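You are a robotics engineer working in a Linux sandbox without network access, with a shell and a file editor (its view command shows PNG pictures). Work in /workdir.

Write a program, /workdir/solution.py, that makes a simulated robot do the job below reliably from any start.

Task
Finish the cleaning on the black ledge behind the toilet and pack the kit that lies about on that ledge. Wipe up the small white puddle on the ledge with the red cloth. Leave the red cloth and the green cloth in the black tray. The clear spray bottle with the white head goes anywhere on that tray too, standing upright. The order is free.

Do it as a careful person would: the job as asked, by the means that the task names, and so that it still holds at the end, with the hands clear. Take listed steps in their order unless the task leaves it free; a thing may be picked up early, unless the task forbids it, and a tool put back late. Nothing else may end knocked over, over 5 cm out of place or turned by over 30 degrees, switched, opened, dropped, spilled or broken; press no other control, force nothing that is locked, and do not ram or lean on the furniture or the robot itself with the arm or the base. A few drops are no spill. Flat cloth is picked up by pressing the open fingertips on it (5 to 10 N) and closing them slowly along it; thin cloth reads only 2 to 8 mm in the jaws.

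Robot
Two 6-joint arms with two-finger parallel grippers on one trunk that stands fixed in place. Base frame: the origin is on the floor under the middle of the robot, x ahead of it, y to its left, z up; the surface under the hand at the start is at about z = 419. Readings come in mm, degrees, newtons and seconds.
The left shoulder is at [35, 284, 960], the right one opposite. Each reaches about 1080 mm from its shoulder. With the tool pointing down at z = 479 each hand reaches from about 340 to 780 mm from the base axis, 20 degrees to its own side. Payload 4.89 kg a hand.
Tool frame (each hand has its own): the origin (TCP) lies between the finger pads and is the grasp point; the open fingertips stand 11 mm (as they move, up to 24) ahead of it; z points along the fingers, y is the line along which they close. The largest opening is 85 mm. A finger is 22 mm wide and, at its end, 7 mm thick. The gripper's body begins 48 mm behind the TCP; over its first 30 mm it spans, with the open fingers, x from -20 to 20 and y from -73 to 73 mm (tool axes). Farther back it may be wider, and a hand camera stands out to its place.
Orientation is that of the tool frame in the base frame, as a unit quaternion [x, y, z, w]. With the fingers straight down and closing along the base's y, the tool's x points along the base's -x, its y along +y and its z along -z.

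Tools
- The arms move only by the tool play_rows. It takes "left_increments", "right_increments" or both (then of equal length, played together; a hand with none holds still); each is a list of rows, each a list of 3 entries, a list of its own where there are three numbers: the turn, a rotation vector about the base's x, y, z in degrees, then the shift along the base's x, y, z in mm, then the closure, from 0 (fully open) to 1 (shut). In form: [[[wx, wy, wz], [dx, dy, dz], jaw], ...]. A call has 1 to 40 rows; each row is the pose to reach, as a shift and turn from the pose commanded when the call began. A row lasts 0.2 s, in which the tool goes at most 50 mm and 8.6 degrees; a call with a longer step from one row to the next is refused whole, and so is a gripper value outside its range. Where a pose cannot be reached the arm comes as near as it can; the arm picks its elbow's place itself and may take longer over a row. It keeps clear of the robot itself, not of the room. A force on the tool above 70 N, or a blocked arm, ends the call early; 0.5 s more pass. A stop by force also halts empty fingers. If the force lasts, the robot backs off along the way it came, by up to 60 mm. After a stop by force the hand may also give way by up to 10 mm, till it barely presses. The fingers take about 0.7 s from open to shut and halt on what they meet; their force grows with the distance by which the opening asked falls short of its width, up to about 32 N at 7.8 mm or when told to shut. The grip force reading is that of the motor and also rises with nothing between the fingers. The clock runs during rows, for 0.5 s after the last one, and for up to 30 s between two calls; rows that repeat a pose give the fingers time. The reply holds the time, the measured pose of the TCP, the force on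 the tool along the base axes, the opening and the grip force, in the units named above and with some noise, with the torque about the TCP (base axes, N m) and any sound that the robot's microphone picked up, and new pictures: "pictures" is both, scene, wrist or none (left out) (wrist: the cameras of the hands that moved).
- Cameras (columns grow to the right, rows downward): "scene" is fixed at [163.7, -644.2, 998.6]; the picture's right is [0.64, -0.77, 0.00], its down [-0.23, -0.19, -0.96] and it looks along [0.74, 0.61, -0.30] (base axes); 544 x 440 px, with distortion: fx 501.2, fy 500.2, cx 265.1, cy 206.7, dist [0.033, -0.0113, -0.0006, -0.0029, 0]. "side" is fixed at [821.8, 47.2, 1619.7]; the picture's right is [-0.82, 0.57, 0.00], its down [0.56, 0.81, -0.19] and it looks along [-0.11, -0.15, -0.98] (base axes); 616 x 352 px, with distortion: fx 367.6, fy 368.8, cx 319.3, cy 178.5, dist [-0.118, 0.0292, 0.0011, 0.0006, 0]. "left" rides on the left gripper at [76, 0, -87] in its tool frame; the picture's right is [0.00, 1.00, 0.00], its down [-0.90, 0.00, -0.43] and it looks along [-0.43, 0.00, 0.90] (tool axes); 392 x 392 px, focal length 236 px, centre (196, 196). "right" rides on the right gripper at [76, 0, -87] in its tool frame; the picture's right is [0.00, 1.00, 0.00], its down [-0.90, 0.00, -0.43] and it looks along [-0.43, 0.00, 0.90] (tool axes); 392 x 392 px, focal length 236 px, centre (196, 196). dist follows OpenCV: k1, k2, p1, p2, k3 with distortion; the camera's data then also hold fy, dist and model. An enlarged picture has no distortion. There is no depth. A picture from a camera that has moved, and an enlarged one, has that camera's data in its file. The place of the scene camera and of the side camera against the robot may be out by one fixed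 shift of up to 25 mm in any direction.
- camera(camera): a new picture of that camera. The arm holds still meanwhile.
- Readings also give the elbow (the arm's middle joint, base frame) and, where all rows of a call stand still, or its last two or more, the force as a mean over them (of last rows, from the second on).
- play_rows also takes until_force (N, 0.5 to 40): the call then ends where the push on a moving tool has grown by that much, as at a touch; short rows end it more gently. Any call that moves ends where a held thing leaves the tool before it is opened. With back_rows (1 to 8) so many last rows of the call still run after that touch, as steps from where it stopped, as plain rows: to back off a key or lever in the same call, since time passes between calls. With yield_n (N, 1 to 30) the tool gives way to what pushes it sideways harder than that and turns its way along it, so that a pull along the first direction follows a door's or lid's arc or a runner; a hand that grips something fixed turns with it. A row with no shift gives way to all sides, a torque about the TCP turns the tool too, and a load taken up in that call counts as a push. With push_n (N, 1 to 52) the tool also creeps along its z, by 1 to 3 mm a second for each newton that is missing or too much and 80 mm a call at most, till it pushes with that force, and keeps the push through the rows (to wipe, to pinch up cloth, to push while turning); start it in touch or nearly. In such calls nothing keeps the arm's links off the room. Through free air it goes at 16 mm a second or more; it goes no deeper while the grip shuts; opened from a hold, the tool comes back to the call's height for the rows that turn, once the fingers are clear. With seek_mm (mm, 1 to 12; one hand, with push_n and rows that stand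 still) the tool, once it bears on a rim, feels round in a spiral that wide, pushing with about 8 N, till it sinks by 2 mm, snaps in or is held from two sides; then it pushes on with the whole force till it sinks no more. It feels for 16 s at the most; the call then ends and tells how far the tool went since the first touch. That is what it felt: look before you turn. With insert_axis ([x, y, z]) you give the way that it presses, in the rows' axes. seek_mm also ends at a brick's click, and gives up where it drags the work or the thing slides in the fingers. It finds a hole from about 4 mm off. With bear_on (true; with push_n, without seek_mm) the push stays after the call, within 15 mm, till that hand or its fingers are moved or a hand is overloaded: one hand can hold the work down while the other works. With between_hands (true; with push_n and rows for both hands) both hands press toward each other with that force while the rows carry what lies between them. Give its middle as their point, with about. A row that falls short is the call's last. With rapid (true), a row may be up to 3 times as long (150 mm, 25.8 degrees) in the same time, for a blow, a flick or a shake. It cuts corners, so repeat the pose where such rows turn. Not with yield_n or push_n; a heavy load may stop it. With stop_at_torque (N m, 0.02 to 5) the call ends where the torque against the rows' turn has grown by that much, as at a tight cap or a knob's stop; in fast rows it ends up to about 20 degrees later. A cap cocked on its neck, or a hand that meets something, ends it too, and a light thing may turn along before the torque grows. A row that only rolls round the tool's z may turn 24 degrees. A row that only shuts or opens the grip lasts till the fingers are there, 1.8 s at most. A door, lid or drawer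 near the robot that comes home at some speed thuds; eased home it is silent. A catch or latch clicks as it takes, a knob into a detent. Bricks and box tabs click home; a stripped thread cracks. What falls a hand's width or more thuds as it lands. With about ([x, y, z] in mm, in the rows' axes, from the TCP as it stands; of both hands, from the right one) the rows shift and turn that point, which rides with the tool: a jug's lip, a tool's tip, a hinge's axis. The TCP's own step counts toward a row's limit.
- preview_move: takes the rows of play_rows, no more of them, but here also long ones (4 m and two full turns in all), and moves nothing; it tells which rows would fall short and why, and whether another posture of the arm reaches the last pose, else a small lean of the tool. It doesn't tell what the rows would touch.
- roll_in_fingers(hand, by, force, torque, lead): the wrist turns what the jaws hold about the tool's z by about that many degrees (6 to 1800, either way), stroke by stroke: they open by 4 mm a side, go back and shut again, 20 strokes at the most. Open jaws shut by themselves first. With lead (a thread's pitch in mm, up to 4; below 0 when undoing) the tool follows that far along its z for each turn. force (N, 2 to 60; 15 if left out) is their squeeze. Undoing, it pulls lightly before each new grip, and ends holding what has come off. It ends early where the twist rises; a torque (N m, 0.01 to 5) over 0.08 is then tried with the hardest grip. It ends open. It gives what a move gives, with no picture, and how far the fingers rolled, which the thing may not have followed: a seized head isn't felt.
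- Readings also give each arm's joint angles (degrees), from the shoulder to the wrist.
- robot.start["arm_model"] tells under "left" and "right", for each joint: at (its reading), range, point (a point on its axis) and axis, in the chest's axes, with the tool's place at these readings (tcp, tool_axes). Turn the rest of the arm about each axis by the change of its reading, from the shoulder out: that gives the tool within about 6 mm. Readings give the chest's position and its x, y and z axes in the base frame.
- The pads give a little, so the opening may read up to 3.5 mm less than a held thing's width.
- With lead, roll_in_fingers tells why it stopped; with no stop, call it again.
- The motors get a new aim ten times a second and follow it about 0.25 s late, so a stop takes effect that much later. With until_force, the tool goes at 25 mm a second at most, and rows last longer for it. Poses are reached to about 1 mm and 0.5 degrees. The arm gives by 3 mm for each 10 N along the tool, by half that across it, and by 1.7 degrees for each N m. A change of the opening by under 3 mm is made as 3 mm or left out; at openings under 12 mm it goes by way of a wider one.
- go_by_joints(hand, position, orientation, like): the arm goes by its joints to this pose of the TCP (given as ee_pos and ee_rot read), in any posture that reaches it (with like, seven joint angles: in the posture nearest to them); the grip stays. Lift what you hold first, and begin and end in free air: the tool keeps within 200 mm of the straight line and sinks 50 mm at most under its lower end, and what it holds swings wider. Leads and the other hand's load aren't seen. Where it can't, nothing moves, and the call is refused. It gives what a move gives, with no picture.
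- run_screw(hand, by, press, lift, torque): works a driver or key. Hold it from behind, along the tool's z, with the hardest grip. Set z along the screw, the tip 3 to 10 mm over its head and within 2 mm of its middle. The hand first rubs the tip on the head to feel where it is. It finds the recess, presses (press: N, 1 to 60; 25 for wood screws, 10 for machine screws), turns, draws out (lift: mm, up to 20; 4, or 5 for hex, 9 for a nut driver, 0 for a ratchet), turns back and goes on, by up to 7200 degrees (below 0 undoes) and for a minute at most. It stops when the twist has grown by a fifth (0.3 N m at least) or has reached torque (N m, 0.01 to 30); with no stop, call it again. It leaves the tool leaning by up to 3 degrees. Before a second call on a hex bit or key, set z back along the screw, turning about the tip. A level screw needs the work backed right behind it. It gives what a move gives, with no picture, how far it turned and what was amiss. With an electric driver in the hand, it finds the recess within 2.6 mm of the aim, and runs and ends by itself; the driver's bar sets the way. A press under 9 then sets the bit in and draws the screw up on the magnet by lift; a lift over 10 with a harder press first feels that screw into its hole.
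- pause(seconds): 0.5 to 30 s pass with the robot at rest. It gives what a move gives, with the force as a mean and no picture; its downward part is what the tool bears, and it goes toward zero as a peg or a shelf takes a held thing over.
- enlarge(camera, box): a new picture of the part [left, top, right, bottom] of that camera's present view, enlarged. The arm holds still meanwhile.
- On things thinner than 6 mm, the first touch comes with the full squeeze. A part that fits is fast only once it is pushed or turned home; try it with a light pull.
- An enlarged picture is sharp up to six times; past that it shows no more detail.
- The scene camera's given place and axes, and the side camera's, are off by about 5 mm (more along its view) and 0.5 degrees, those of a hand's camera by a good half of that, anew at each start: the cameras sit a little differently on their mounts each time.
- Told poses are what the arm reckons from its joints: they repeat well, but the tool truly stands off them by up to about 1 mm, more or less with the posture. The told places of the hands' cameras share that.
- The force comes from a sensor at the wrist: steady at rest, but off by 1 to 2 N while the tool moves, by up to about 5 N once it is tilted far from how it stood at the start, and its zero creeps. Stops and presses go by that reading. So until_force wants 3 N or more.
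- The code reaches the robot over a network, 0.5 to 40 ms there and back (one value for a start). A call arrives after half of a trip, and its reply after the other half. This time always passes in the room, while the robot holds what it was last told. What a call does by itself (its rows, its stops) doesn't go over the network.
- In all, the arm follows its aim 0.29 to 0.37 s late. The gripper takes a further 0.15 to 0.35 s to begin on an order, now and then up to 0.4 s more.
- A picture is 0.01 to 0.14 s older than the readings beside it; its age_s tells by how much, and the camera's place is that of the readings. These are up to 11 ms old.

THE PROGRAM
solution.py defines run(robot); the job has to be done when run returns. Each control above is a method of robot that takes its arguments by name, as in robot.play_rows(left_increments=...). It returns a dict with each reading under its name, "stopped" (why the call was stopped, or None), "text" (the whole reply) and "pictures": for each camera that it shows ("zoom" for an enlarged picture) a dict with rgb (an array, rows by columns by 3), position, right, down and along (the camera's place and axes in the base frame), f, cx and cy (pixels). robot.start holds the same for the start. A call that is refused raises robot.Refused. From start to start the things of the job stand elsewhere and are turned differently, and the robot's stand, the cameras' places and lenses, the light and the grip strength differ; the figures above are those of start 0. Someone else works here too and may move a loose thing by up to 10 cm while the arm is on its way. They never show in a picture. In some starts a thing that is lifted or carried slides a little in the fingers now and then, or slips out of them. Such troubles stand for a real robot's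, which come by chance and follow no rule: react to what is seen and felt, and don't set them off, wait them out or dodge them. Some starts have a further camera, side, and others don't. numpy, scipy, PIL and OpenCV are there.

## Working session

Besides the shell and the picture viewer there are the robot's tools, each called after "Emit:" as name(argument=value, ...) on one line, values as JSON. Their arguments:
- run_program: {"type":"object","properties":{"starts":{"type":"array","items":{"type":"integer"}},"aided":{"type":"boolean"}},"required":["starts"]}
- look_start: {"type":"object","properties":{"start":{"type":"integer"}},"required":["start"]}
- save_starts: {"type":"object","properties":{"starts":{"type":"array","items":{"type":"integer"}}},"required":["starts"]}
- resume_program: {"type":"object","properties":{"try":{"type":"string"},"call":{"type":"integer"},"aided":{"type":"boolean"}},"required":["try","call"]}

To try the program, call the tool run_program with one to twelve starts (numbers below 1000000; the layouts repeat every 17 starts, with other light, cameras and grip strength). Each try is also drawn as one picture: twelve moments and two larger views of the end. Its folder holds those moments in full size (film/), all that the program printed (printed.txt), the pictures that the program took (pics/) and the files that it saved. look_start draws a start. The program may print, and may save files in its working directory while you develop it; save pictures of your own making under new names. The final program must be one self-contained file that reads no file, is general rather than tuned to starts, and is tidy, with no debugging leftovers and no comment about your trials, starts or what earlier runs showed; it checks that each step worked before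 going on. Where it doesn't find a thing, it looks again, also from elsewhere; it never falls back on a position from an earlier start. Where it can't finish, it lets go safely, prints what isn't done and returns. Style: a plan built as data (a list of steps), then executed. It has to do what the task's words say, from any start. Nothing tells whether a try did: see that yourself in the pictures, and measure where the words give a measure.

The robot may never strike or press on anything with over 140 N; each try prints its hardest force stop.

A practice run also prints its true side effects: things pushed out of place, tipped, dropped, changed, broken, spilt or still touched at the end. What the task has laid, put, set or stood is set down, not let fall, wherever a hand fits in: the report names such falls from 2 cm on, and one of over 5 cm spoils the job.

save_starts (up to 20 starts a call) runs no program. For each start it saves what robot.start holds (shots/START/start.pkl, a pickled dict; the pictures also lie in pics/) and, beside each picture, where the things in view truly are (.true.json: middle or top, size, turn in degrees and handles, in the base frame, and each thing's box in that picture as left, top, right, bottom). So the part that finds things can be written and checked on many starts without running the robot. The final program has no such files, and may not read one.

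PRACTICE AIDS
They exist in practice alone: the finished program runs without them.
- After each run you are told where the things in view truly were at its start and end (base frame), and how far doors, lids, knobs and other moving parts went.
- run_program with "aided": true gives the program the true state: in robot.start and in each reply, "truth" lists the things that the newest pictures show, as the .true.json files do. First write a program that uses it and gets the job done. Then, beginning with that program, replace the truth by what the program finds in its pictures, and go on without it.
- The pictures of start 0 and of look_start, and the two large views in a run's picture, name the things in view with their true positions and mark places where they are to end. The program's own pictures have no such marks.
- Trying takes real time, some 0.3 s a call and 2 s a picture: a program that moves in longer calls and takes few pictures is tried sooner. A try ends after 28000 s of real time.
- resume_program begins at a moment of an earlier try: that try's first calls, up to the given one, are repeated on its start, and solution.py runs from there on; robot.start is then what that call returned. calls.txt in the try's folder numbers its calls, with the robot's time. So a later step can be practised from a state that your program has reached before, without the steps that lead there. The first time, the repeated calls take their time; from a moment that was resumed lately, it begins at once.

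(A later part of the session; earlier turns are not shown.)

Emit:
run_program(starts=[36,38,39,40,41,42,43,44,45,46,48,50])

```text
start 36: the program ran to its end; ended at 439 s after 257 calls; force stops 0; side effects: none; picture: runs/009_start36/film.png
truly, at the start (base frame, mm): cleaning cloth middle [810.0, -191.0, 595.0], its own corners [[737.0, -139.0, 591.0], [736.0, -151.0, 591.0], [736.0, -149.0, 595.0], [742.0, -139.0, 596.0]], 27% lying open; tray middle [769.0, 242.0, 597.0], turned 79.0 degrees; cleaning cloth middle [814.0, -413.0, 598.0], its own corners [[759.0, -313.0, 591.0], [757.0, -328.0, 596.0], [742.0, -327.0, 599.0], [767.0, -317.0, 605.0]], 28% lying open; plain spray bottle middle [820.0, -285.0, 671.0], turned -90.0 degrees; plain spray head middle [820.0, -279.0, 695.0], turned -90.0 degrees; plain spray trigger middle [820.0, -260.0, 763.0], turned to -0.0 degrees (shut 0.0, open 22.0); flush button middle [835.0, -190.0, 998.0], slid to -0.0 (shut 0.0, open 12.0); hand spray middle [668.0, 202.0, 445.0], turned -90.0 degrees; hand spray trigger middle [710.0, 202.0, 465.0], turned to -0.0 degrees (shut 0.0, open 10.0); squeegee middle [590.0, -810.0, 812.0], turned -2.0 degrees
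truly, at the end (base frame, mm): cleaning cloth middle [827.0, 285.0, 635.0], its own corners [[768.0, 310.0, 636.0], [769.0, 312.0, 635.0], [770.0, 312.0, 632.0], [779.0, 310.0, 630.0]], 15% lying open; tray middle [769.0, 242.0, 597.0], turned 79.0 degrees; cleaning cloth middle [781.0, 243.0, 609.0], its own corners [[787.0, 343.0, 628.0], [789.0, 341.0, 616.0], [767.0, 349.0, 621.0], [730.0, 287.0, 615.0]], 21% lying open; plain spray bottle middle [816.0, 152.0, 675.0], turned -87.0 degrees; plain spray trigger middle [814.0, 177.0, 767.0], turned to -0.0 degrees (shut 0.0, open 22.0); plain spray head middle [815.0, 158.0, 699.0], turned -87.0 degrees; flush button middle [835.0, -190.0, 998.0], slid to -0.0 (shut 0.0, open 12.0); hand spray middle [668.0, 202.0, 445.0], turned -90.0 degrees; hand spray trigger middle [710.0, 202.0, 465.0], turned to -0.0 degrees (shut 0.0, open 10.0)
truly, parts that move: plain spray trigger turns from 0 (shut) to 22 (open) degrees: -0 at the start, -0 to -0 on the way, -0 at the end; flush button slides from 0 (shut) to 12 (open) mm: -0 at the start, -0 to -0 on the way, -0 at the end; hand spray trigger turns from 0 (shut) to 10 (open) degrees: -0 at the start, -0 to -0 on the way, -0 at the end; toilet lid turns from 0 (shut) to 99 (open) degrees: -0 at the start, -0 to -0 on the way, -0 at the end; angle valve knob turns from 0 (shut) to 90 (open) degrees: 90 at the start, 90 to 90 on the way, 90 at the end; toilet seat turns from 0 (shut) to 97 (open) degrees: -0 at the start, -0 to -0 on the way, -0 at the end
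  setback: some of the puddle is left
  setback: some of the puddle is left
  setback: some of the puddle is left
  setback: some of the puddle is left
  setback: some of the puddle is left
  setback: the right hand fell short of its aim
  setback: the tray was not found
  setback: the tray was not found
  setback: the tray was not found
  setback: the tray was not found
  setback: the tray was not found
All done.

start 38: the program ran to its end; ended at 199 s after 120 calls; force stops 0; side effects: none; picture: runs/009_start38/film.png
truly, at the start (base frame, mm): cleaning cloth middle [910.0, -141.0, 595.0], its own corners [[837.0, -89.0, 591.0], [836.0, -101.0, 591.0], [836.0, -99.0, 595.0], [842.0, -89.0, 596.0]], 27% lying open; tray middle [869.0, 223.0, 597.0], turned -103.0 degrees; cleaning cloth middle [914.0, -363.0, 598.0], its own corners [[859.0, -263.0, 591.0], [857.0, -278.0, 596.0], [842.0, -277.0, 599.0], [867.0, -267.0, 605.0]], 28% lying open; plain spray bottle middle [920.0, -235.0, 671.0], turned -90.0 degrees; plain spray head middle [920.0, -229.0, 695.0], turned -90.0 degrees; plain spray trigger middle [920.0, -210.0, 763.0], turned to -0.0 degrees (shut 0.0, open 22.0); flush button middle [935.0, -140.0, 998.0], slid to -0.0 (shut 0.0, open 12.0)
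truly, at the end (base frame, mm): cleaning cloth middle [822.0, 192.0, 609.0], its own corners [[769.0, 157.0, 594.0], [759.0, 170.0, 599.0], [749.0, 175.0, 609.0], [753.0, 182.0, 607.0]], 22% lying open; tray middle [869.0, 223.0, 597.0], turned -103.0 degrees; cleaning cloth middle [917.0, 259.0, 616.0], its own corners [[867.0, 315.0, 595.0], [868.0, 304.0, 600.0], [854.0, 307.0, 606.0], [880.0, 316.0, 607.0]], 18% lying open; plain spray bottle middle [909.0, 133.0, 675.0], turned -74.0 degrees; plain spray trigger middle [902.0, 157.0, 767.0], turned to -0.0 degrees (shut 0.0, open 22.0); plain spray head middle [907.0, 139.0, 699.0], turned -74.0 degrees; flush button middle [935.0, -140.0, 998.0], slid to -0.0 (shut 0.0, open 12.0); hand spray middle [768.0, 252.0, 445.0], turned -90.0 degrees; hand spray trigger middle [810.0, 252.0, 465.0], turned to -0.0 degrees (shut 0.0, open 10.0)
truly, parts that move: plain spray trigger turns from 0 (shut) to 22 (open) degrees: -0 at the start, -0 to -0 on the way, -0 at the end; flush button slides from 0 (shut) to 12 (open) mm: -0 at the start, -0 to -0 on the way, -0 at the end; hand spray trigger turns from 0 (shut) to 10 (open) degrees: -0 at the start, -0 to -0 on the way, -0 at the end; toilet lid turns from 0 (shut) to 99 (open) degrees: -0 at the start, -0 to -0 on the way, -0 at the end; angle valve knob turns from 0 (shut) to 90 (open) degrees: 90 at the start, 90 to 90 on the way, 90 at the end; toilet seat turns from 0 (shut) to 97 (open) degrees: -0 at the start, -0 to -0 on the way, -0 at the end
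All done.

start 39: the program ran to its end; ended at 179 s after 103 calls; force stops 0; side effects: none; picture: runs/009_start39/film.png
truly, at the start (base frame, mm): cleaning cloth middle [810.0, -191.0, 595.0], its own corners [[737.0, -139.0, 591.0], [736.0, -151.0, 591.0], [736.0, -149.0, 595.0], [742.0, -139.0, 596.0]], 27% lying open; tray middle [775.0, 221.0, 597.0], turned -101.0 degrees; cleaning cloth middle [814.0, -413.0, 598.0], its own corners [[759.0, -313.0, 591.0], [757.0, -328.0, 596.0], [742.0, -327.0, 599.0], [767.0, -317.0, 605.0]], 28% lying open; plain spray bottle middle [820.0, -285.0, 671.0], turned -90.0 degrees; plain spray head middle [820.0, -279.0, 695.0], turned -90.0 degrees; plain spray trigger middle [820.0, -260.0, 763.0], turned to -0.0 degrees (shut 0.0, open 22.0); flush button middle [835.0, -190.0, 998.0], slid to -0.0 (shut 0.0, open 12.0); squeegee middle [590.0, -810.0, 812.0], turned -2.0 degrees
truly, at the end (base frame, mm): cleaning cloth middle [791.0, 144.0, 607.0], its own corners [[719.0, 161.0, 596.0], [733.0, 175.0, 594.0], [735.0, 188.0, 596.0], [744.0, 195.0, 594.0]], 20% lying open; tray middle [775.0, 221.0, 597.0], turned -101.0 degrees; cleaning cloth middle [739.0, 238.0, 614.0], its own corners [[680.0, 255.0, 609.0], [681.0, 252.0, 613.0], [659.0, 257.0, 615.0], [678.0, 281.0, 608.0]], 19% lying open; plain spray bottle middle [845.0, 248.0, 675.0], turned -66.0 degrees; plain spray trigger middle [834.0, 270.0, 767.0], turned to -0.0 degrees (shut 0.0, open 22.0); plain spray head middle [842.0, 253.0, 699.0], turned -66.0 degrees; flush button middle [835.0, -190.0, 998.0], slid to -0.0 (shut 0.0, open 12.0); hand spray middle [668.0, 202.0, 445.0], turned -90.0 degrees; hand spray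 trigger middle [710.0, 202.0, 465.0], turned to -0.0 degrees (shut 0.0, open 10.0)
truly, parts that move: plain spray trigger turns from 0 (shut) to 22 (open) degrees: -0 at the start, -0 to -0 on the way, -0 at the end; flush button slides from 0 (shut) to 12 (open) mm: -0 at the start, -0 to -0 on the way, -0 at the end; hand spray trigger turns from 0 (shut) to 10 (open) degrees: -0 at the start, -0 to -0 on the way, -0 at the end; toilet lid turns from 0 (shut) to 99 (open) degrees: -0 at the start, -0 to -0 on the way, -0 at the end; toilet seat turns from 0 (shut) to 97 (open) degrees: -0 at the start, -0 to -0 on the way, -0 at the end; angle valve knob turns from 0 (shut) to 90 (open) degrees: 90 at the start, 90 to 90 on the way, 90 at the end
All done.

start 40: the program ran to its end; ended at 219 s after 133 calls; force stops 0; side effects: none; picture: runs/009_start40/film.png
truly, at the start (base frame, mm): cleaning cloth middle [960.0, -141.0, 595.0], its own corners [[887.0, -90.0, 591.0], [886.0, -101.0, 591.0], [886.0, -99.0, 595.0], [892.0, -90.0, 596.0]], 27% lying open; tray middle [921.0, 206.0, 597.0], turned 179.0 degrees; cleaning cloth middle [964.0, -363.0, 598.0], its own corners [[909.0, -263.0, 591.0], [907.0, -279.0, 596.0], [892.0, -277.0, 599.0], [917.0, -267.0, 605.0]], 28% lying open; plain spray bottle middle [970.0, -235.0, 671.0], turned -90.0 degrees; plain spray head middle [970.0, -229.0, 695.0], turned -90.0 degrees; plain spray trigger middle [970.0, -210.0, 763.0], turned to -0.0 degrees (shut 0.0, open 22.0); flush button middle [985.0, -140.0, 998.0], slid to -0.0 (shut 0.0, open 12.0); squeegee middle [740.0, -760.0, 812.0], turned -2.0 degrees; hand spray middle [818.0, 252.0, 445.0], turned -90.0 degrees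; hand spray trigger middle [860.0, 252.0, 465.0], turned to -0.0 degrees (shut 0.0, open 10.0)
truly, at the end (base frame, mm): cleaning cloth middle [973.0, 250.0, 611.0], its own corners [[913.0, 278.0, 594.0], [921.0, 291.0, 595.0], [921.0, 299.0, 596.0], [926.0, 296.0, 594.0]], 17% lying open; tray middle [921.0, 206.0, 597.0], turned 179.0 degrees; cleaning cloth middle [878.0, 201.0, 608.0], its own corners [[808.0, 273.0, 596.0], [809.0, 264.0, 601.0], [794.0, 264.0, 610.0], [816.0, 277.0, 610.0]], 26% lying open; plain spray bottle middle [1000.0, 155.0, 675.0], turned -90.0 degrees; plain spray trigger middle [1000.0, 180.0, 767.0], turned to -0.0 degrees (shut 0.0, open 22.0); plain spray head middle [1000.0, 161.0, 699.0], turned -90.0 degrees; flush button middle [985.0, -140.0, 998.0], slid to -0.0 (shut 0.0, open 12.0); hand spray middle [818.0, 252.0, 445.0], turned -90.0 degrees; hand spray trigger middle [860.0, 252.0, 465.0], turned to -0.0 degrees (shut 0.0, open 10.0)
truly, parts that move: plain spray trigger turns from 0 (shut) to 22 (open) degrees: -0 at the start, -0 to -0 on the way, -0 at the end; flush button slides from 0 (shut) to 12 (open) mm: -0 at the start, -0 to -0 on the way, -0 at the end; hand spray trigger turns from 0 (shut) to 10 (open) degrees: -0 at the start, -0 to -0 on the way, -0 at the end; toilet lid turns from 0 (shut) to 99 (open) degrees: -0 at the start, -0 to -0 on the way, -0 at the end; angle valve knob turns from 0 (shut) to 90 (open) degrees: 90 at the start, 90 to 90 on the way, 90 at the end; toilet seat turns from 0 (shut) to 97 (open) degrees: -0 at the start, -0 to -0 on the way, -0 at the end
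All done.

start 41: the program ran to its end; ended at 317 s after 212 calls; force stops 0; side effects: none; picture: runs/009_start41/film.png
truly, at the start (base frame, mm): cleaning cloth middle [910.0, -241.0, 595.0], its own corners [[837.0, -189.0, 591.0], [836.0, -201.0, 591.0], [836.0, -199.0, 595.0], [842.0, -189.0, 596.0]], 27% lying open; tray middle [892.0, 117.0, 597.0], turned -90.0 degrees; cleaning cloth middle [914.0, -463.0, 598.0], its own corners [[859.0, -363.0, 591.0], [857.0, -378.0, 596.0], [842.0, -377.0, 599.0], [867.0, -367.0, 605.0]], 28% lying open; plain spray bottle middle [920.0, -335.0, 671.0], turned -90.0 degrees; plain spray head middle [920.0, -329.0, 695.0], turned -90.0 degrees; plain spray trigger middle [920.0, -310.0, 763.0], turned to -0.0 degrees (shut 0.0, open 22.0); flush button middle [935.0, -240.0, 998.0], slid to -0.0 (shut 0.0, open 12.0)
truly, at the end (base frame, mm): cleaning cloth middle [916.0, 190.0, 607.0], its own corners [[859.0, 216.0, 596.0], [863.0, 232.0, 598.0], [862.0, 236.0, 599.0], [870.0, 236.0, 595.0]], 20% lying open; tray middle [892.0, 117.0, 597.0], turned -90.0 degrees; cleaning cloth middle [865.0, 143.0, 615.0], its own corners [[821.0, 233.0, 598.0], [815.0, 211.0, 599.0], [798.0, 210.0, 601.0], [821.0, 218.0, 612.0]], 24% lying open; plain spray bottle middle [923.0, 32.0, 675.0], turned -90.0 degrees; flush button middle [935.0, -240.0, 998.0], slid to -0.0 (shut 0.0, open 12.0); plain spray trigger middle [924.0, 57.0, 767.0], turned to -0.0 degrees (shut 0.0, open 22.0); plain spray head middle [923.0, 37.0, 699.0], turned -90.0 degrees; hand spray middle [768.0, 152.0, 445.0], turned -90.0 degrees; hand spray trigger middle [810.0, 152.0, 465.0], turned to -0.0 degrees (shut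 0.0, open 10.0)
truly, parts that move: plain spray trigger turns from 0 (shut) to 22 (open) degrees: -0 at the start, -0 to -0 on the way, -0 at the end; flush button slides from 0 (shut) to 12 (open) mm: -0 at the start, -0 to -0 on the way, -0 at the end; hand spray trigger turns from 0 (shut) to 10 (open) degrees: -0 at the start, -0 to -0 on the way, -0 at the end; toilet lid turns from 0 (shut) to 99 (open) degrees: -0 at the start, -0 to -0 on the way, -0 at the end; toilet seat turns from 0 (shut) to 97 (open) degrees: -0 at the start, -0 to -0 on the way, -0 at the end; angle valve knob turns from 0 (shut) to 90 (open) degrees: 90 at the start, 90 to 90 on the way, 90 at the end
  setback: the red cloth was not found on the ledge or the tray
  setback: the red cloth was not found on the ledge or the tray
  setback: the red cloth was not found on the ledge or the tray
  setback: the red cloth was not found on the ledge or the tray
  setback: the red cloth was not found on the ledge or the tray
  setback: the red cloth was not found on the ledge or the tray
  setback: the red cloth was not found on the ledge or the tray
NOT DONE: lay the red cloth in the tray

start 42: the program ran to its end; ended at 172 s after 103 calls; force stops 0; side effects: none; picture: runs/009_start42/film.png
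truly, at the start (base frame, mm): cleaning cloth middle [910.0, -241.0, 595.0], its own corners [[837.0, -189.0, 591.0], [836.0, -201.0, 591.0], [836.0, -199.0, 595.0], [842.0, -189.0, 596.0]], 27% lying open; tray middle [885.0, 105.0, 597.0], turned -94.0 degrees; cleaning cloth middle [914.0, -463.0, 598.0], its own corners [[859.0, -363.0, 591.0], [857.0, -378.0, 596.0], [842.0, -377.0, 599.0], [867.0, -367.0, 605.0]], 28% lying open; plain spray bottle middle [920.0, -335.0, 671.0], turned -90.0 degrees; hand spray middle [768.0, 152.0, 445.0], turned -90.0 degrees; hand spray trigger middle [810.0, 152.0, 465.0], turned to -0.0 degrees (shut 0.0, open 10.0); plain spray head middle [920.0, -329.0, 695.0], turned -90.0 degrees; plain spray trigger middle [920.0, -310.0, 763.0], turned to -0.0 degrees (shut 0.0, open 22.0)
truly, at the end (base frame, mm): cleaning cloth middle [903.0, 167.0, 608.0], its own corners [[835.0, 186.0, 594.0], [845.0, 205.0, 595.0], [845.0, 214.0, 600.0], [853.0, 223.0, 599.0]], 20% lying open; tray middle [885.0, 105.0, 597.0], turned -94.0 degrees; cleaning cloth middle [846.0, 67.0, 616.0], its own corners [[798.0, 130.0, 597.0], [799.0, 122.0, 600.0], [785.0, 130.0, 608.0], [813.0, 137.0, 604.0]], 18% lying open; plain spray bottle middle [939.0, 21.0, 675.0], turned -87.0 degrees; flush button middle [935.0, -240.0, 998.0], slid to -0.0 (shut 0.0, open 12.0); plain spray trigger middle [937.0, 46.0, 767.0], turned to -0.0 degrees (shut 0.0, open 22.0); plain spray head middle [938.0, 27.0, 699.0], turned -87.0 degrees; hand spray middle [768.0, 152.0, 445.0], turned -90.0 degrees; hand spray trigger middle [810.0, 152.0, 465.0], turned to -0.0 degrees (shut 0.0, open 10.0)
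truly, parts that move: hand spray trigger turns from 0 (shut) to 10 (open) degrees: -0 at the start, -0 to -0 on the way, -0 at the end; plain spray trigger turns from 0 (shut) to 22 (open) degrees: -0 at the start, -0 to -0 on the way, -0 at the end; flush button slides from 0 (shut) to 12 (open) mm: -0 at the start, -0 to -0 on the way, -0 at the end; toilet lid turns from 0 (shut) to 99 (open) degrees: -0 at the start, -0 to -0 on the way, -0 at the end; toilet seat turns from 0 (shut) to 97 (open) degrees: -0 at the start, -0 to -0 on the way, -0 at the end; angle valve knob turns from 0 (shut) to 90 (open) degrees: 90 at the start, 90 to 90 on the way, 90 at the end
All done.

start 43: the program ran to its end; ended at 207 s after 121 calls; force stops 0; side effects: none; picture: runs/009_start43/film.png
truly, at the start (base frame, mm): cleaning cloth middle [860.0, -191.0, 595.0], its own corners [[787.0, -140.0, 591.0], [786.0, -151.0, 591.0], [786.0, -149.0, 595.0], [792.0, -140.0, 596.0]], 27% lying open; tray middle [816.0, 199.0, 597.0], turned -106.0 degrees; cleaning cloth middle [864.0, -413.0, 598.0], its own corners [[809.0, -313.0, 591.0], [807.0, -329.0, 596.0], [792.0, -327.0, 599.0], [817.0, -317.0, 605.0]], 28% lying open; plain spray bottle middle [870.0, -285.0, 671.0], turned -90.0 degrees; plain spray head middle [870.0, -279.0, 695.0], turned -90.0 degrees; plain spray trigger middle [870.0, -260.0, 763.0], turned to -0.0 degrees (shut 0.0, open 22.0); flush button middle [885.0, -190.0, 998.0], slid to -0.0 (shut 0.0, open 12.0)
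truly, at the end (base frame, mm): cleaning cloth middle [866.0, 249.0, 614.0], its own corners [[807.0, 282.0, 594.0], [806.0, 283.0, 599.0], [805.0, 286.0, 604.0], [813.0, 290.0, 597.0]], 16% lying open; tray middle [816.0, 199.0, 597.0], turned -106.0 degrees; cleaning cloth middle [783.0, 164.0, 613.0], its own corners [[726.0, 221.0, 597.0], [729.0, 214.0, 600.0], [715.0, 215.0, 608.0], [739.0, 224.0, 610.0]], 20% lying open; plain spray bottle middle [867.0, 133.0, 675.0], turned -82.0 degrees; plain spray trigger middle [864.0, 158.0, 767.0], turned to -0.0 degrees (shut 0.0, open 22.0); plain spray head middle [866.0, 139.0, 699.0], turned -82.0 degrees; flush button middle [885.0, -190.0, 998.0], slid to -0.0 (shut 0.0, open 12.0); hand spray middle [718.0, 202.0, 445.0], turned -90.0 degrees; hand spray trigger middle [760.0, 202.0, 465.0], turned to -0.0 degrees (shut 0.0, open 10.0)
truly, parts that move: plain spray trigger turns from 0 (shut) to 22 (open) degrees: -0 at the start, -0 to -0 on the way, -0 at the end; flush button slides from 0 (shut) to 12 (open) mm: -0 at the start, -0 to -0 on the way, -0 at the end; hand spray trigger turns from 0 (shut) to 10 (open) degrees: -0 at the start, -0 to -0 on the way, -0 at the end; toilet lid turns from 0 (shut) to 99 (open) degrees: -0 at the start, -0 to -0 on the way, -0 at the end; toilet seat turns from 0 (shut) to 97 (open) degrees: -0 at the start, -0 to -0 on the way, -0 at the end; angle valve knob turns from 0 (shut) to 90 (open) degrees: 90 at the start, 90 to 90 on the way, 90 at the end
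All done.

start 44: the program ran to its end; ended at 201 s after 118 calls; force stops 0; side effects: none; picture: runs/009_start44/film.png
truly, at the start (base frame, mm): cleaning cloth middle [910.0, -191.0, 595.0], its own corners [[837.0, -140.0, 591.0], [836.0, -151.0, 591.0], [836.0, -149.0, 595.0], [842.0, -140.0, 596.0]], 27% lying open; tray middle [882.0, 170.0, 597.0], turned -97.0 degrees; cleaning cloth middle [914.0, -413.0, 598.0], its own corners [[859.0, -313.0, 591.0], [857.0, -329.0, 596.0], [842.0, -327.0, 599.0], [867.0, -317.0, 605.0]], 28% lying open; plain spray bottle middle [920.0, -285.0, 671.0], turned -90.0 degrees; plain spray head middle [920.0, -279.0, 695.0], turned -90.0 degrees; plain spray trigger middle [920.0, -260.0, 763.0], turned to -0.0 degrees (shut 0.0, open 22.0); flush button middle [935.0, -190.0, 998.0], slid to -0.0 (shut 0.0, open 12.0); toilet lid middle [550.0, -177.0, 412.0], turned to -0.0 degrees (shut 0.0, open 99.0)
truly, at the end (base frame, mm): cleaning cloth middle [922.0, 228.0, 611.0], its own corners [[882.0, 245.0, 595.0], [876.0, 272.0, 594.0], [879.0, 272.0, 594.0], [883.0, 278.0, 594.0]], 18% lying open; tray middle [882.0, 170.0, 597.0], turned -97.0 degrees; cleaning cloth middle [853.0, 133.0, 614.0], its own corners [[803.0, 176.0, 595.0], [808.0, 196.0, 605.0], [789.0, 195.0, 608.0], [817.0, 206.0, 613.0]], 20% lying open; plain spray bottle middle [932.0, 83.0, 675.0], turned -72.0 degrees; plain spray trigger middle [924.0, 106.0, 767.0], turned to -0.0 degrees (shut 0.0, open 22.0); flush button middle [935.0, -190.0, 998.0], slid to -0.0 (shut 0.0, open 12.0); plain spray head middle [930.0, 88.0, 699.0], turned -72.0 degrees; hand spray middle [768.0, 202.0, 445.0], turned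 -90.0 degrees; hand spray trigger middle [810.0, 202.0, 465.0], turned to -0.0 degrees (shut 0.0, open 10.0)
truly, parts that move: plain spray trigger turns from 0 (shut) to 22 (open) degrees: -0 at the start, -0 to -0 on the way, -0 at the end; flush button slides from 0 (shut) to 12 (open) mm: -0 at the start, -0 to -0 on the way, -0 at the end; toilet lid turns from 0 (shut) to 99 (open) degrees: -0 at the start, -0 to -0 on the way, -0 at the end; hand spray trigger turns from 0 (shut) to 10 (open) degrees: -0 at the start, -0 to -0 on the way, -0 at the end; toilet seat turns from 0 (shut) to 97 (open) degrees: -0 at the start, -0 to -0 on the way, -0 at the end; angle valve knob turns from 0 (shut) to 90 (open) degrees: 90 at the start, 90 to 90 on the way, 90 at the end
All done.

start 45: the program ran to its end; ended at 210 s after 121 calls; force stops 0; side effects: none; picture: runs/009_start45/film.png
truly, at the start (base frame, mm): cleaning cloth middle [910.0, -141.0, 595.0], its own corners [[837.0, -90.0, 591.0], [836.0, -101.0, 591.0], [836.0, -99.0, 595.0], [842.0, -90.0, 596.0]], 27% lying open; tray middle [879.0, 224.0, 597.0], turned 96.0 degrees; cleaning cloth middle [914.0, -363.0, 598.0], its own corners [[859.0, -263.0, 591.0], [857.0, -279.0, 596.0], [842.0, -277.0, 599.0], [867.0, -267.0, 605.0]], 28% lying open; plain spray bottle middle [920.0, -235.0, 671.0], turned -90.0 degrees; plain spray head middle [920.0, -229.0, 695.0], turned -90.0 degrees; plain spray trigger middle [920.0, -210.0, 763.0], turned to -0.0 degrees (shut 0.0, open 22.0); flush button middle [935.0, -140.0, 998.0], slid to -0.0 (shut 0.0, open 12.0); hand spray middle [768.0, 252.0, 445.0], turned -90.0 degrees; hand spray trigger middle [810.0,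 252.0, 465.0], turned to -0.0 degrees (shut 0.0, open 10.0); toilet lid middle [550.0, -127.0, 412.0], turned to -0.0 degrees (shut 0.0, open 99.0)
truly, at the end (base frame, mm): cleaning cloth middle [833.0, 188.0, 612.0], its own corners [[778.0, 155.0, 608.0], [766.0, 164.0, 614.0], [761.0, 166.0, 620.0], [761.0, 175.0, 614.0]], 19% lying open; tray middle [879.0, 224.0, 597.0], turned 96.0 degrees; cleaning cloth middle [910.0, 269.0, 618.0], its own corners [[831.0, 285.0, 596.0], [845.0, 277.0, 601.0], [831.0, 275.0, 613.0], [851.0, 293.0, 604.0]], 17% lying open; plain spray bottle middle [907.0, 142.0, 675.0], turned -66.0 degrees; plain spray trigger middle [896.0, 164.0, 767.0], turned to -0.0 degrees (shut 0.0, open 22.0); plain spray head middle [904.0, 147.0, 699.0], turned -66.0 degrees; flush button middle [935.0, -140.0, 998.0], slid to -0.0 (shut 0.0, open 12.0); hand spray middle [768.0, 252.0, 445.0], turned -90.0 degrees; hand spray trigger middle [810.0, 252.0, 465.0], turned to -0.0 degrees (shut 0.0, open 10.0)
truly, parts that move: plain spray trigger turns from 0 (shut) to 22 (open) degrees: -0 at the start, -0 to -0 on the way, -0 at the end; flush button slides from 0 (shut) to 12 (open) mm: -0 at the start, -0 to -0 on the way, -0 at the end; hand spray trigger turns from 0 (shut) to 10 (open) degrees: -0 at the start, -0 to -0 on the way, -0 at the end; toilet lid turns from 0 (shut) to 99 (open) degrees: -0 at the start, -0 to -0 on the way, -0 at the end; angle valve knob turns from 0 (shut) to 90 (open) degrees: 90 at the start, 90 to 90 on the way, 90 at the end; toilet seat turns from 0 (shut) to 97 (open) degrees: -0 at the start, -0 to -0 on the way, -0 at the end
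All done.

start 46: the program ran to its end; ended at 175 s after 106 calls; force stops 0; side effects: none; picture: runs/009_start46/film.png
truly, at the start (base frame, mm): cleaning cloth middle [810.0, -191.0, 595.0], its own corners [[737.0, -140.0, 591.0], [736.0, -151.0, 591.0], [736.0, -149.0, 595.0], [742.0, -140.0, 596.0]], 27% lying open; tray middle [766.0, 209.0, 597.0], turned 99.0 degrees; cleaning cloth middle [814.0, -413.0, 598.0], its own corners [[759.0, -313.0, 591.0], [757.0, -329.0, 596.0], [742.0, -327.0, 599.0], [767.0, -317.0, 605.0]], 28% lying open; plain spray bottle middle [820.0, -285.0, 671.0], turned -90.0 degrees; plain spray head middle [820.0, -279.0, 695.0], turned -90.0 degrees; plain spray trigger middle [820.0, -260.0, 763.0], turned to -0.0 degrees (shut 0.0, open 22.0); flush button middle [835.0, -190.0, 998.0], slid to -0.0 (shut 0.0, open 12.0); hand spray middle [668.0, 202.0, 445.0], turned -90.0 degrees
truly, at the end (base frame, mm): cleaning cloth middle [779.0, 275.0, 611.0], its own corners [[720.0, 286.0, 594.0], [708.0, 275.0, 603.0], [704.0, 281.0, 608.0], [708.0, 289.0, 602.0]], 18% lying open; tray middle [766.0, 209.0, 597.0], turned 99.0 degrees; cleaning cloth middle [736.0, 163.0, 615.0], its own corners [[672.0, 188.0, 603.0], [673.0, 177.0, 606.0], [655.0, 193.0, 614.0], [673.0, 200.0, 604.0]], 18% lying open; plain spray bottle middle [838.0, 138.0, 675.0], turned -87.0 degrees; plain spray trigger middle [837.0, 163.0, 767.0], turned to -0.0 degrees (shut 0.0, open 22.0); plain spray head middle [838.0, 144.0, 699.0], turned -87.0 degrees; flush button middle [835.0, -190.0, 998.0], slid to -0.0 (shut 0.0, open 12.0); hand spray middle [668.0, 202.0, 445.0], turned -90.0 degrees; hand spray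 trigger middle [710.0, 202.0, 465.0], turned to -0.0 degrees (shut 0.0, open 10.0)
truly, parts that move: plain spray trigger turns from 0 (shut) to 22 (open) degrees: -0 at the start, -0 to -0 on the way, -0 at the end; flush button slides from 0 (shut) to 12 (open) mm: -0 at the start, -0 to -0 on the way, -0 at the end; hand spray trigger turns from 0 (shut) to 10 (open) degrees: -0 at the start, -0 to -0 on the way, -0 at the end; toilet lid turns from 0 (shut) to 99 (open) degrees: -0 at the start, -0 to -0 on the way, -0 at the end; toilet seat turns from 0 (shut) to 97 (open) degrees: -0 at the start, -0 to -0 on the way, -0 at the end; angle valve knob turns from 0 (shut) to 90 (open) degrees: 90 at the start, 90 to 90 on the way, 90 at the end
All done.

start 48: the program ran to its end; ended at 199 s after 119 calls; force stops 0; side effects: none; picture: runs/009_start48/film.png
truly, at the start (base frame, mm): cleaning cloth middle [960.0, -191.0, 595.0], its own corners [[887.0, -139.0, 591.0], [886.0, -151.0, 591.0], [886.0, -149.0, 595.0], [892.0, -139.0, 596.0]], 27% lying open; tray middle [923.0, 169.0, 597.0], turned 97.0 degrees; cleaning cloth middle [964.0, -413.0, 598.0], its own corners [[909.0, -313.0, 591.0], [907.0, -328.0, 596.0], [892.0, -327.0, 599.0], [917.0, -317.0, 605.0]], 28% lying open; plain spray bottle middle [970.0, -285.0, 671.0], turned -90.0 degrees; hand spray middle [818.0, 202.0, 445.0], turned -90.0 degrees; hand spray trigger middle [860.0, 202.0, 465.0], turned to -0.0 degrees (shut 0.0, open 10.0); plain spray head middle [970.0, -279.0, 695.0], turned -90.0 degrees; plain spray trigger middle [970.0, -260.0, 763.0], turned to -0.0 degrees (shut 0.0, open 22.0)
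truly, at the end (base frame, mm): cleaning cloth middle [951.0, 104.0, 612.0], its own corners [[882.0, 122.0, 598.0], [879.0, 111.0, 608.0], [877.0, 113.0, 613.0], [882.0, 120.0, 611.0]], 18% lying open; tray middle [923.0, 169.0, 597.0], turned 97.0 degrees; cleaning cloth middle [898.0, 193.0, 616.0], its own corners [[858.0, 175.0, 598.0], [829.0, 226.0, 596.0], [824.0, 214.0, 595.0], [821.0, 232.0, 611.0]], 20% lying open; plain spray bottle middle [980.0, 250.0, 675.0], turned -93.0 degrees; plain spray head middle [980.0, 256.0, 699.0], turned -93.0 degrees; plain spray trigger middle [981.0, 275.0, 767.0], turned to -0.0 degrees (shut 0.0, open 22.0); flush button middle [985.0, -190.0, 998.0], slid to -0.0 (shut 0.0, open 12.0); hand spray middle [818.0, 202.0, 445.0], turned -90.0 degrees; hand spray trigger middle [860.0, 202.0, 465.0], turned to -0.0 degrees (shut 0.0, open 10.0)
truly, parts that move: hand spray trigger turns from 0 (shut) to 10 (open) degrees: -0 at the start, -0 to -0 on the way, -0 at the end; plain spray trigger turns from 0 (shut) to 22 (open) degrees: -0 at the start, -0 to -0 on the way, -0 at the end; flush button slides from 0 (shut) to 12 (open) mm: -0 at the start, -0 to -0 on the way, -0 at the end; toilet lid turns from 0 (shut) to 99 (open) degrees: -0 at the start, -0 to -0 on the way, -0 at the end; toilet seat turns from 0 (shut) to 97 (open) degrees: -0 at the start, -0 to -0 on the way, -0 at the end; angle valve knob turns from 0 (shut) to 90 (open) degrees: 90 at the start, 90 to 90 on the way, 90 at the end
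All done.

start 50: the program ran to its end; ended at 404 s after 273 calls; force stops 0; side effects: none; picture: runs/009_start50/film.png
truly, at the start (base frame, mm): cleaning cloth middle [960.0, -91.0, 595.0], its own corners [[887.0, -40.0, 591.0], [886.0, -51.0, 591.0], [886.0, -49.0, 595.0], [892.0, -40.0, 596.0]], 27% lying open; tray middle [925.0, 266.0, 597.0], turned 95.0 degrees; cleaning cloth middle [964.0, -313.0, 598.0], its own corners [[909.0, -213.0, 591.0], [907.0, -229.0, 596.0], [892.0, -227.0, 599.0], [917.0, -217.0, 605.0]], 28% lying open; plain spray bottle middle [970.0, -185.0, 671.0], turned -90.0 degrees; plain spray head middle [970.0, -179.0, 695.0], turned -90.0 degrees; plain spray trigger middle [970.0, -160.0, 763.0], turned to -0.0 degrees (shut 0.0, open 22.0); flush button middle [985.0, -90.0, 998.0], slid to -0.0 (shut 0.0, open 12.0)
truly, at the end (base frame, mm): cleaning cloth middle [959.0, 193.0, 605.0], its own corners [[892.0, 193.0, 594.0], [889.0, 204.0, 594.0], [884.0, 203.0, 596.0], [887.0, 214.0, 594.0]], 20% lying open; tray middle [925.0, 266.0, 597.0], turned 95.0 degrees; cleaning cloth middle [916.0, 229.0, 626.0], its own corners [[847.0, 241.0, 595.0], [856.0, 228.0, 601.0], [841.0, 231.0, 606.0], [862.0, 251.0, 601.0]], 17% lying open; plain spray bottle middle [982.0, 351.0, 675.0], turned -95.0 degrees; plain spray head middle [983.0, 357.0, 699.0], turned -95.0 degrees; plain spray trigger middle [984.0, 376.0, 767.0], turned to -0.0 degrees (shut 0.0, open 22.0); flush button middle [985.0, -90.0, 998.0], slid to -0.0 (shut 0.0, open 12.0); squeegee middle [740.0, -710.0, 812.0], turned -2.0 degrees; hand spray middle [818.0, 302.0, 445.0], turned -90.0 degrees; hand spray trigger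 middle [860.0, 302.0, 465.0], turned to -0.0 degrees (shut 0.0, open 10.0)
truly, parts that move: plain spray trigger turns from 0 (shut) to 22 (open) degrees: -0 at the start, -0 to -0 on the way, -0 at the end; flush button slides from 0 (shut) to 12 (open) mm: -0 at the start, -0 to -0 on the way, -0 at the end; hand spray trigger turns from 0 (shut) to 10 (open) degrees: -0 at the start, -0 to -0 on the way, -0 at the end; toilet lid turns from 0 (shut) to 99 (open) degrees: -0 at the start, -0 to -0 on the way, -0 at the end; angle valve knob turns from 0 (shut) to 90 (open) degrees: 90 at the start, 90 to 90 on the way, 90 at the end; toilet seat turns from 0 (shut) to 97 (open) degrees: -0 at the start, -0 to -0 on the way, -0 at the end
  setback: the red cloth was not found on the ledge or the tray
  setback: the red cloth was not found on the ledge or the tray
  setback: the red cloth was not found on the ledge or the tray
  setback: the red cloth was not found on the ledge or the tray
  setback: the red cloth was not found on the ledge or the tray
  setback: the red cloth was not found on the ledge or the tray
  setback: the red cloth was not found on the ledge or the tray
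NOT DONE: lay the red cloth in the tray
```

```bash
cd /workdir; ls; ls runs; wc -l src/*; cat build.sh
```

```text
build.sh
dbg.py
dev.py
e1.py
e2.py
e3.py
e4.py
e5.py
ends.py
fake.py
final.py
geo.py
kin.py
m.py
mont.py
pics
reach.py
runs
shots
solution.py
src
start0
summ.py
t1.py
t10.py
t2.py
t3.py
t4.py
t5.py
t6.py
t7.py
t8.py
t9.py
tv.py
v
002_start0
003_start0
004_start0
005_start0
006_start17
006_start20
006_start30
006_start33
007_start18
007_start19
007_start21
007_start22
007_start23
007_start24
007_start25
007_start26
007_start27
007_start28
007_start31
007_start32
008_start34
008_start37
008_start47
008_start52
009_start36
009_start38
009_start39
009_start40
009_start41
009_start42
009_start43
009_start44
009_start45
009_start46
009_start48
009_start50
  112 src/a_head.py
  231 src/b_vision.py
  312 src/c_room.py
  414 src/d_job.py
 1069 total
#!/bin/bash
# ./build.sh [extra.py]
cd /workdir; cat src/a_head.py src/b_vision.py src/c_room.py src/d_job.py > final.py
cat final.py $1 > solution.py
```

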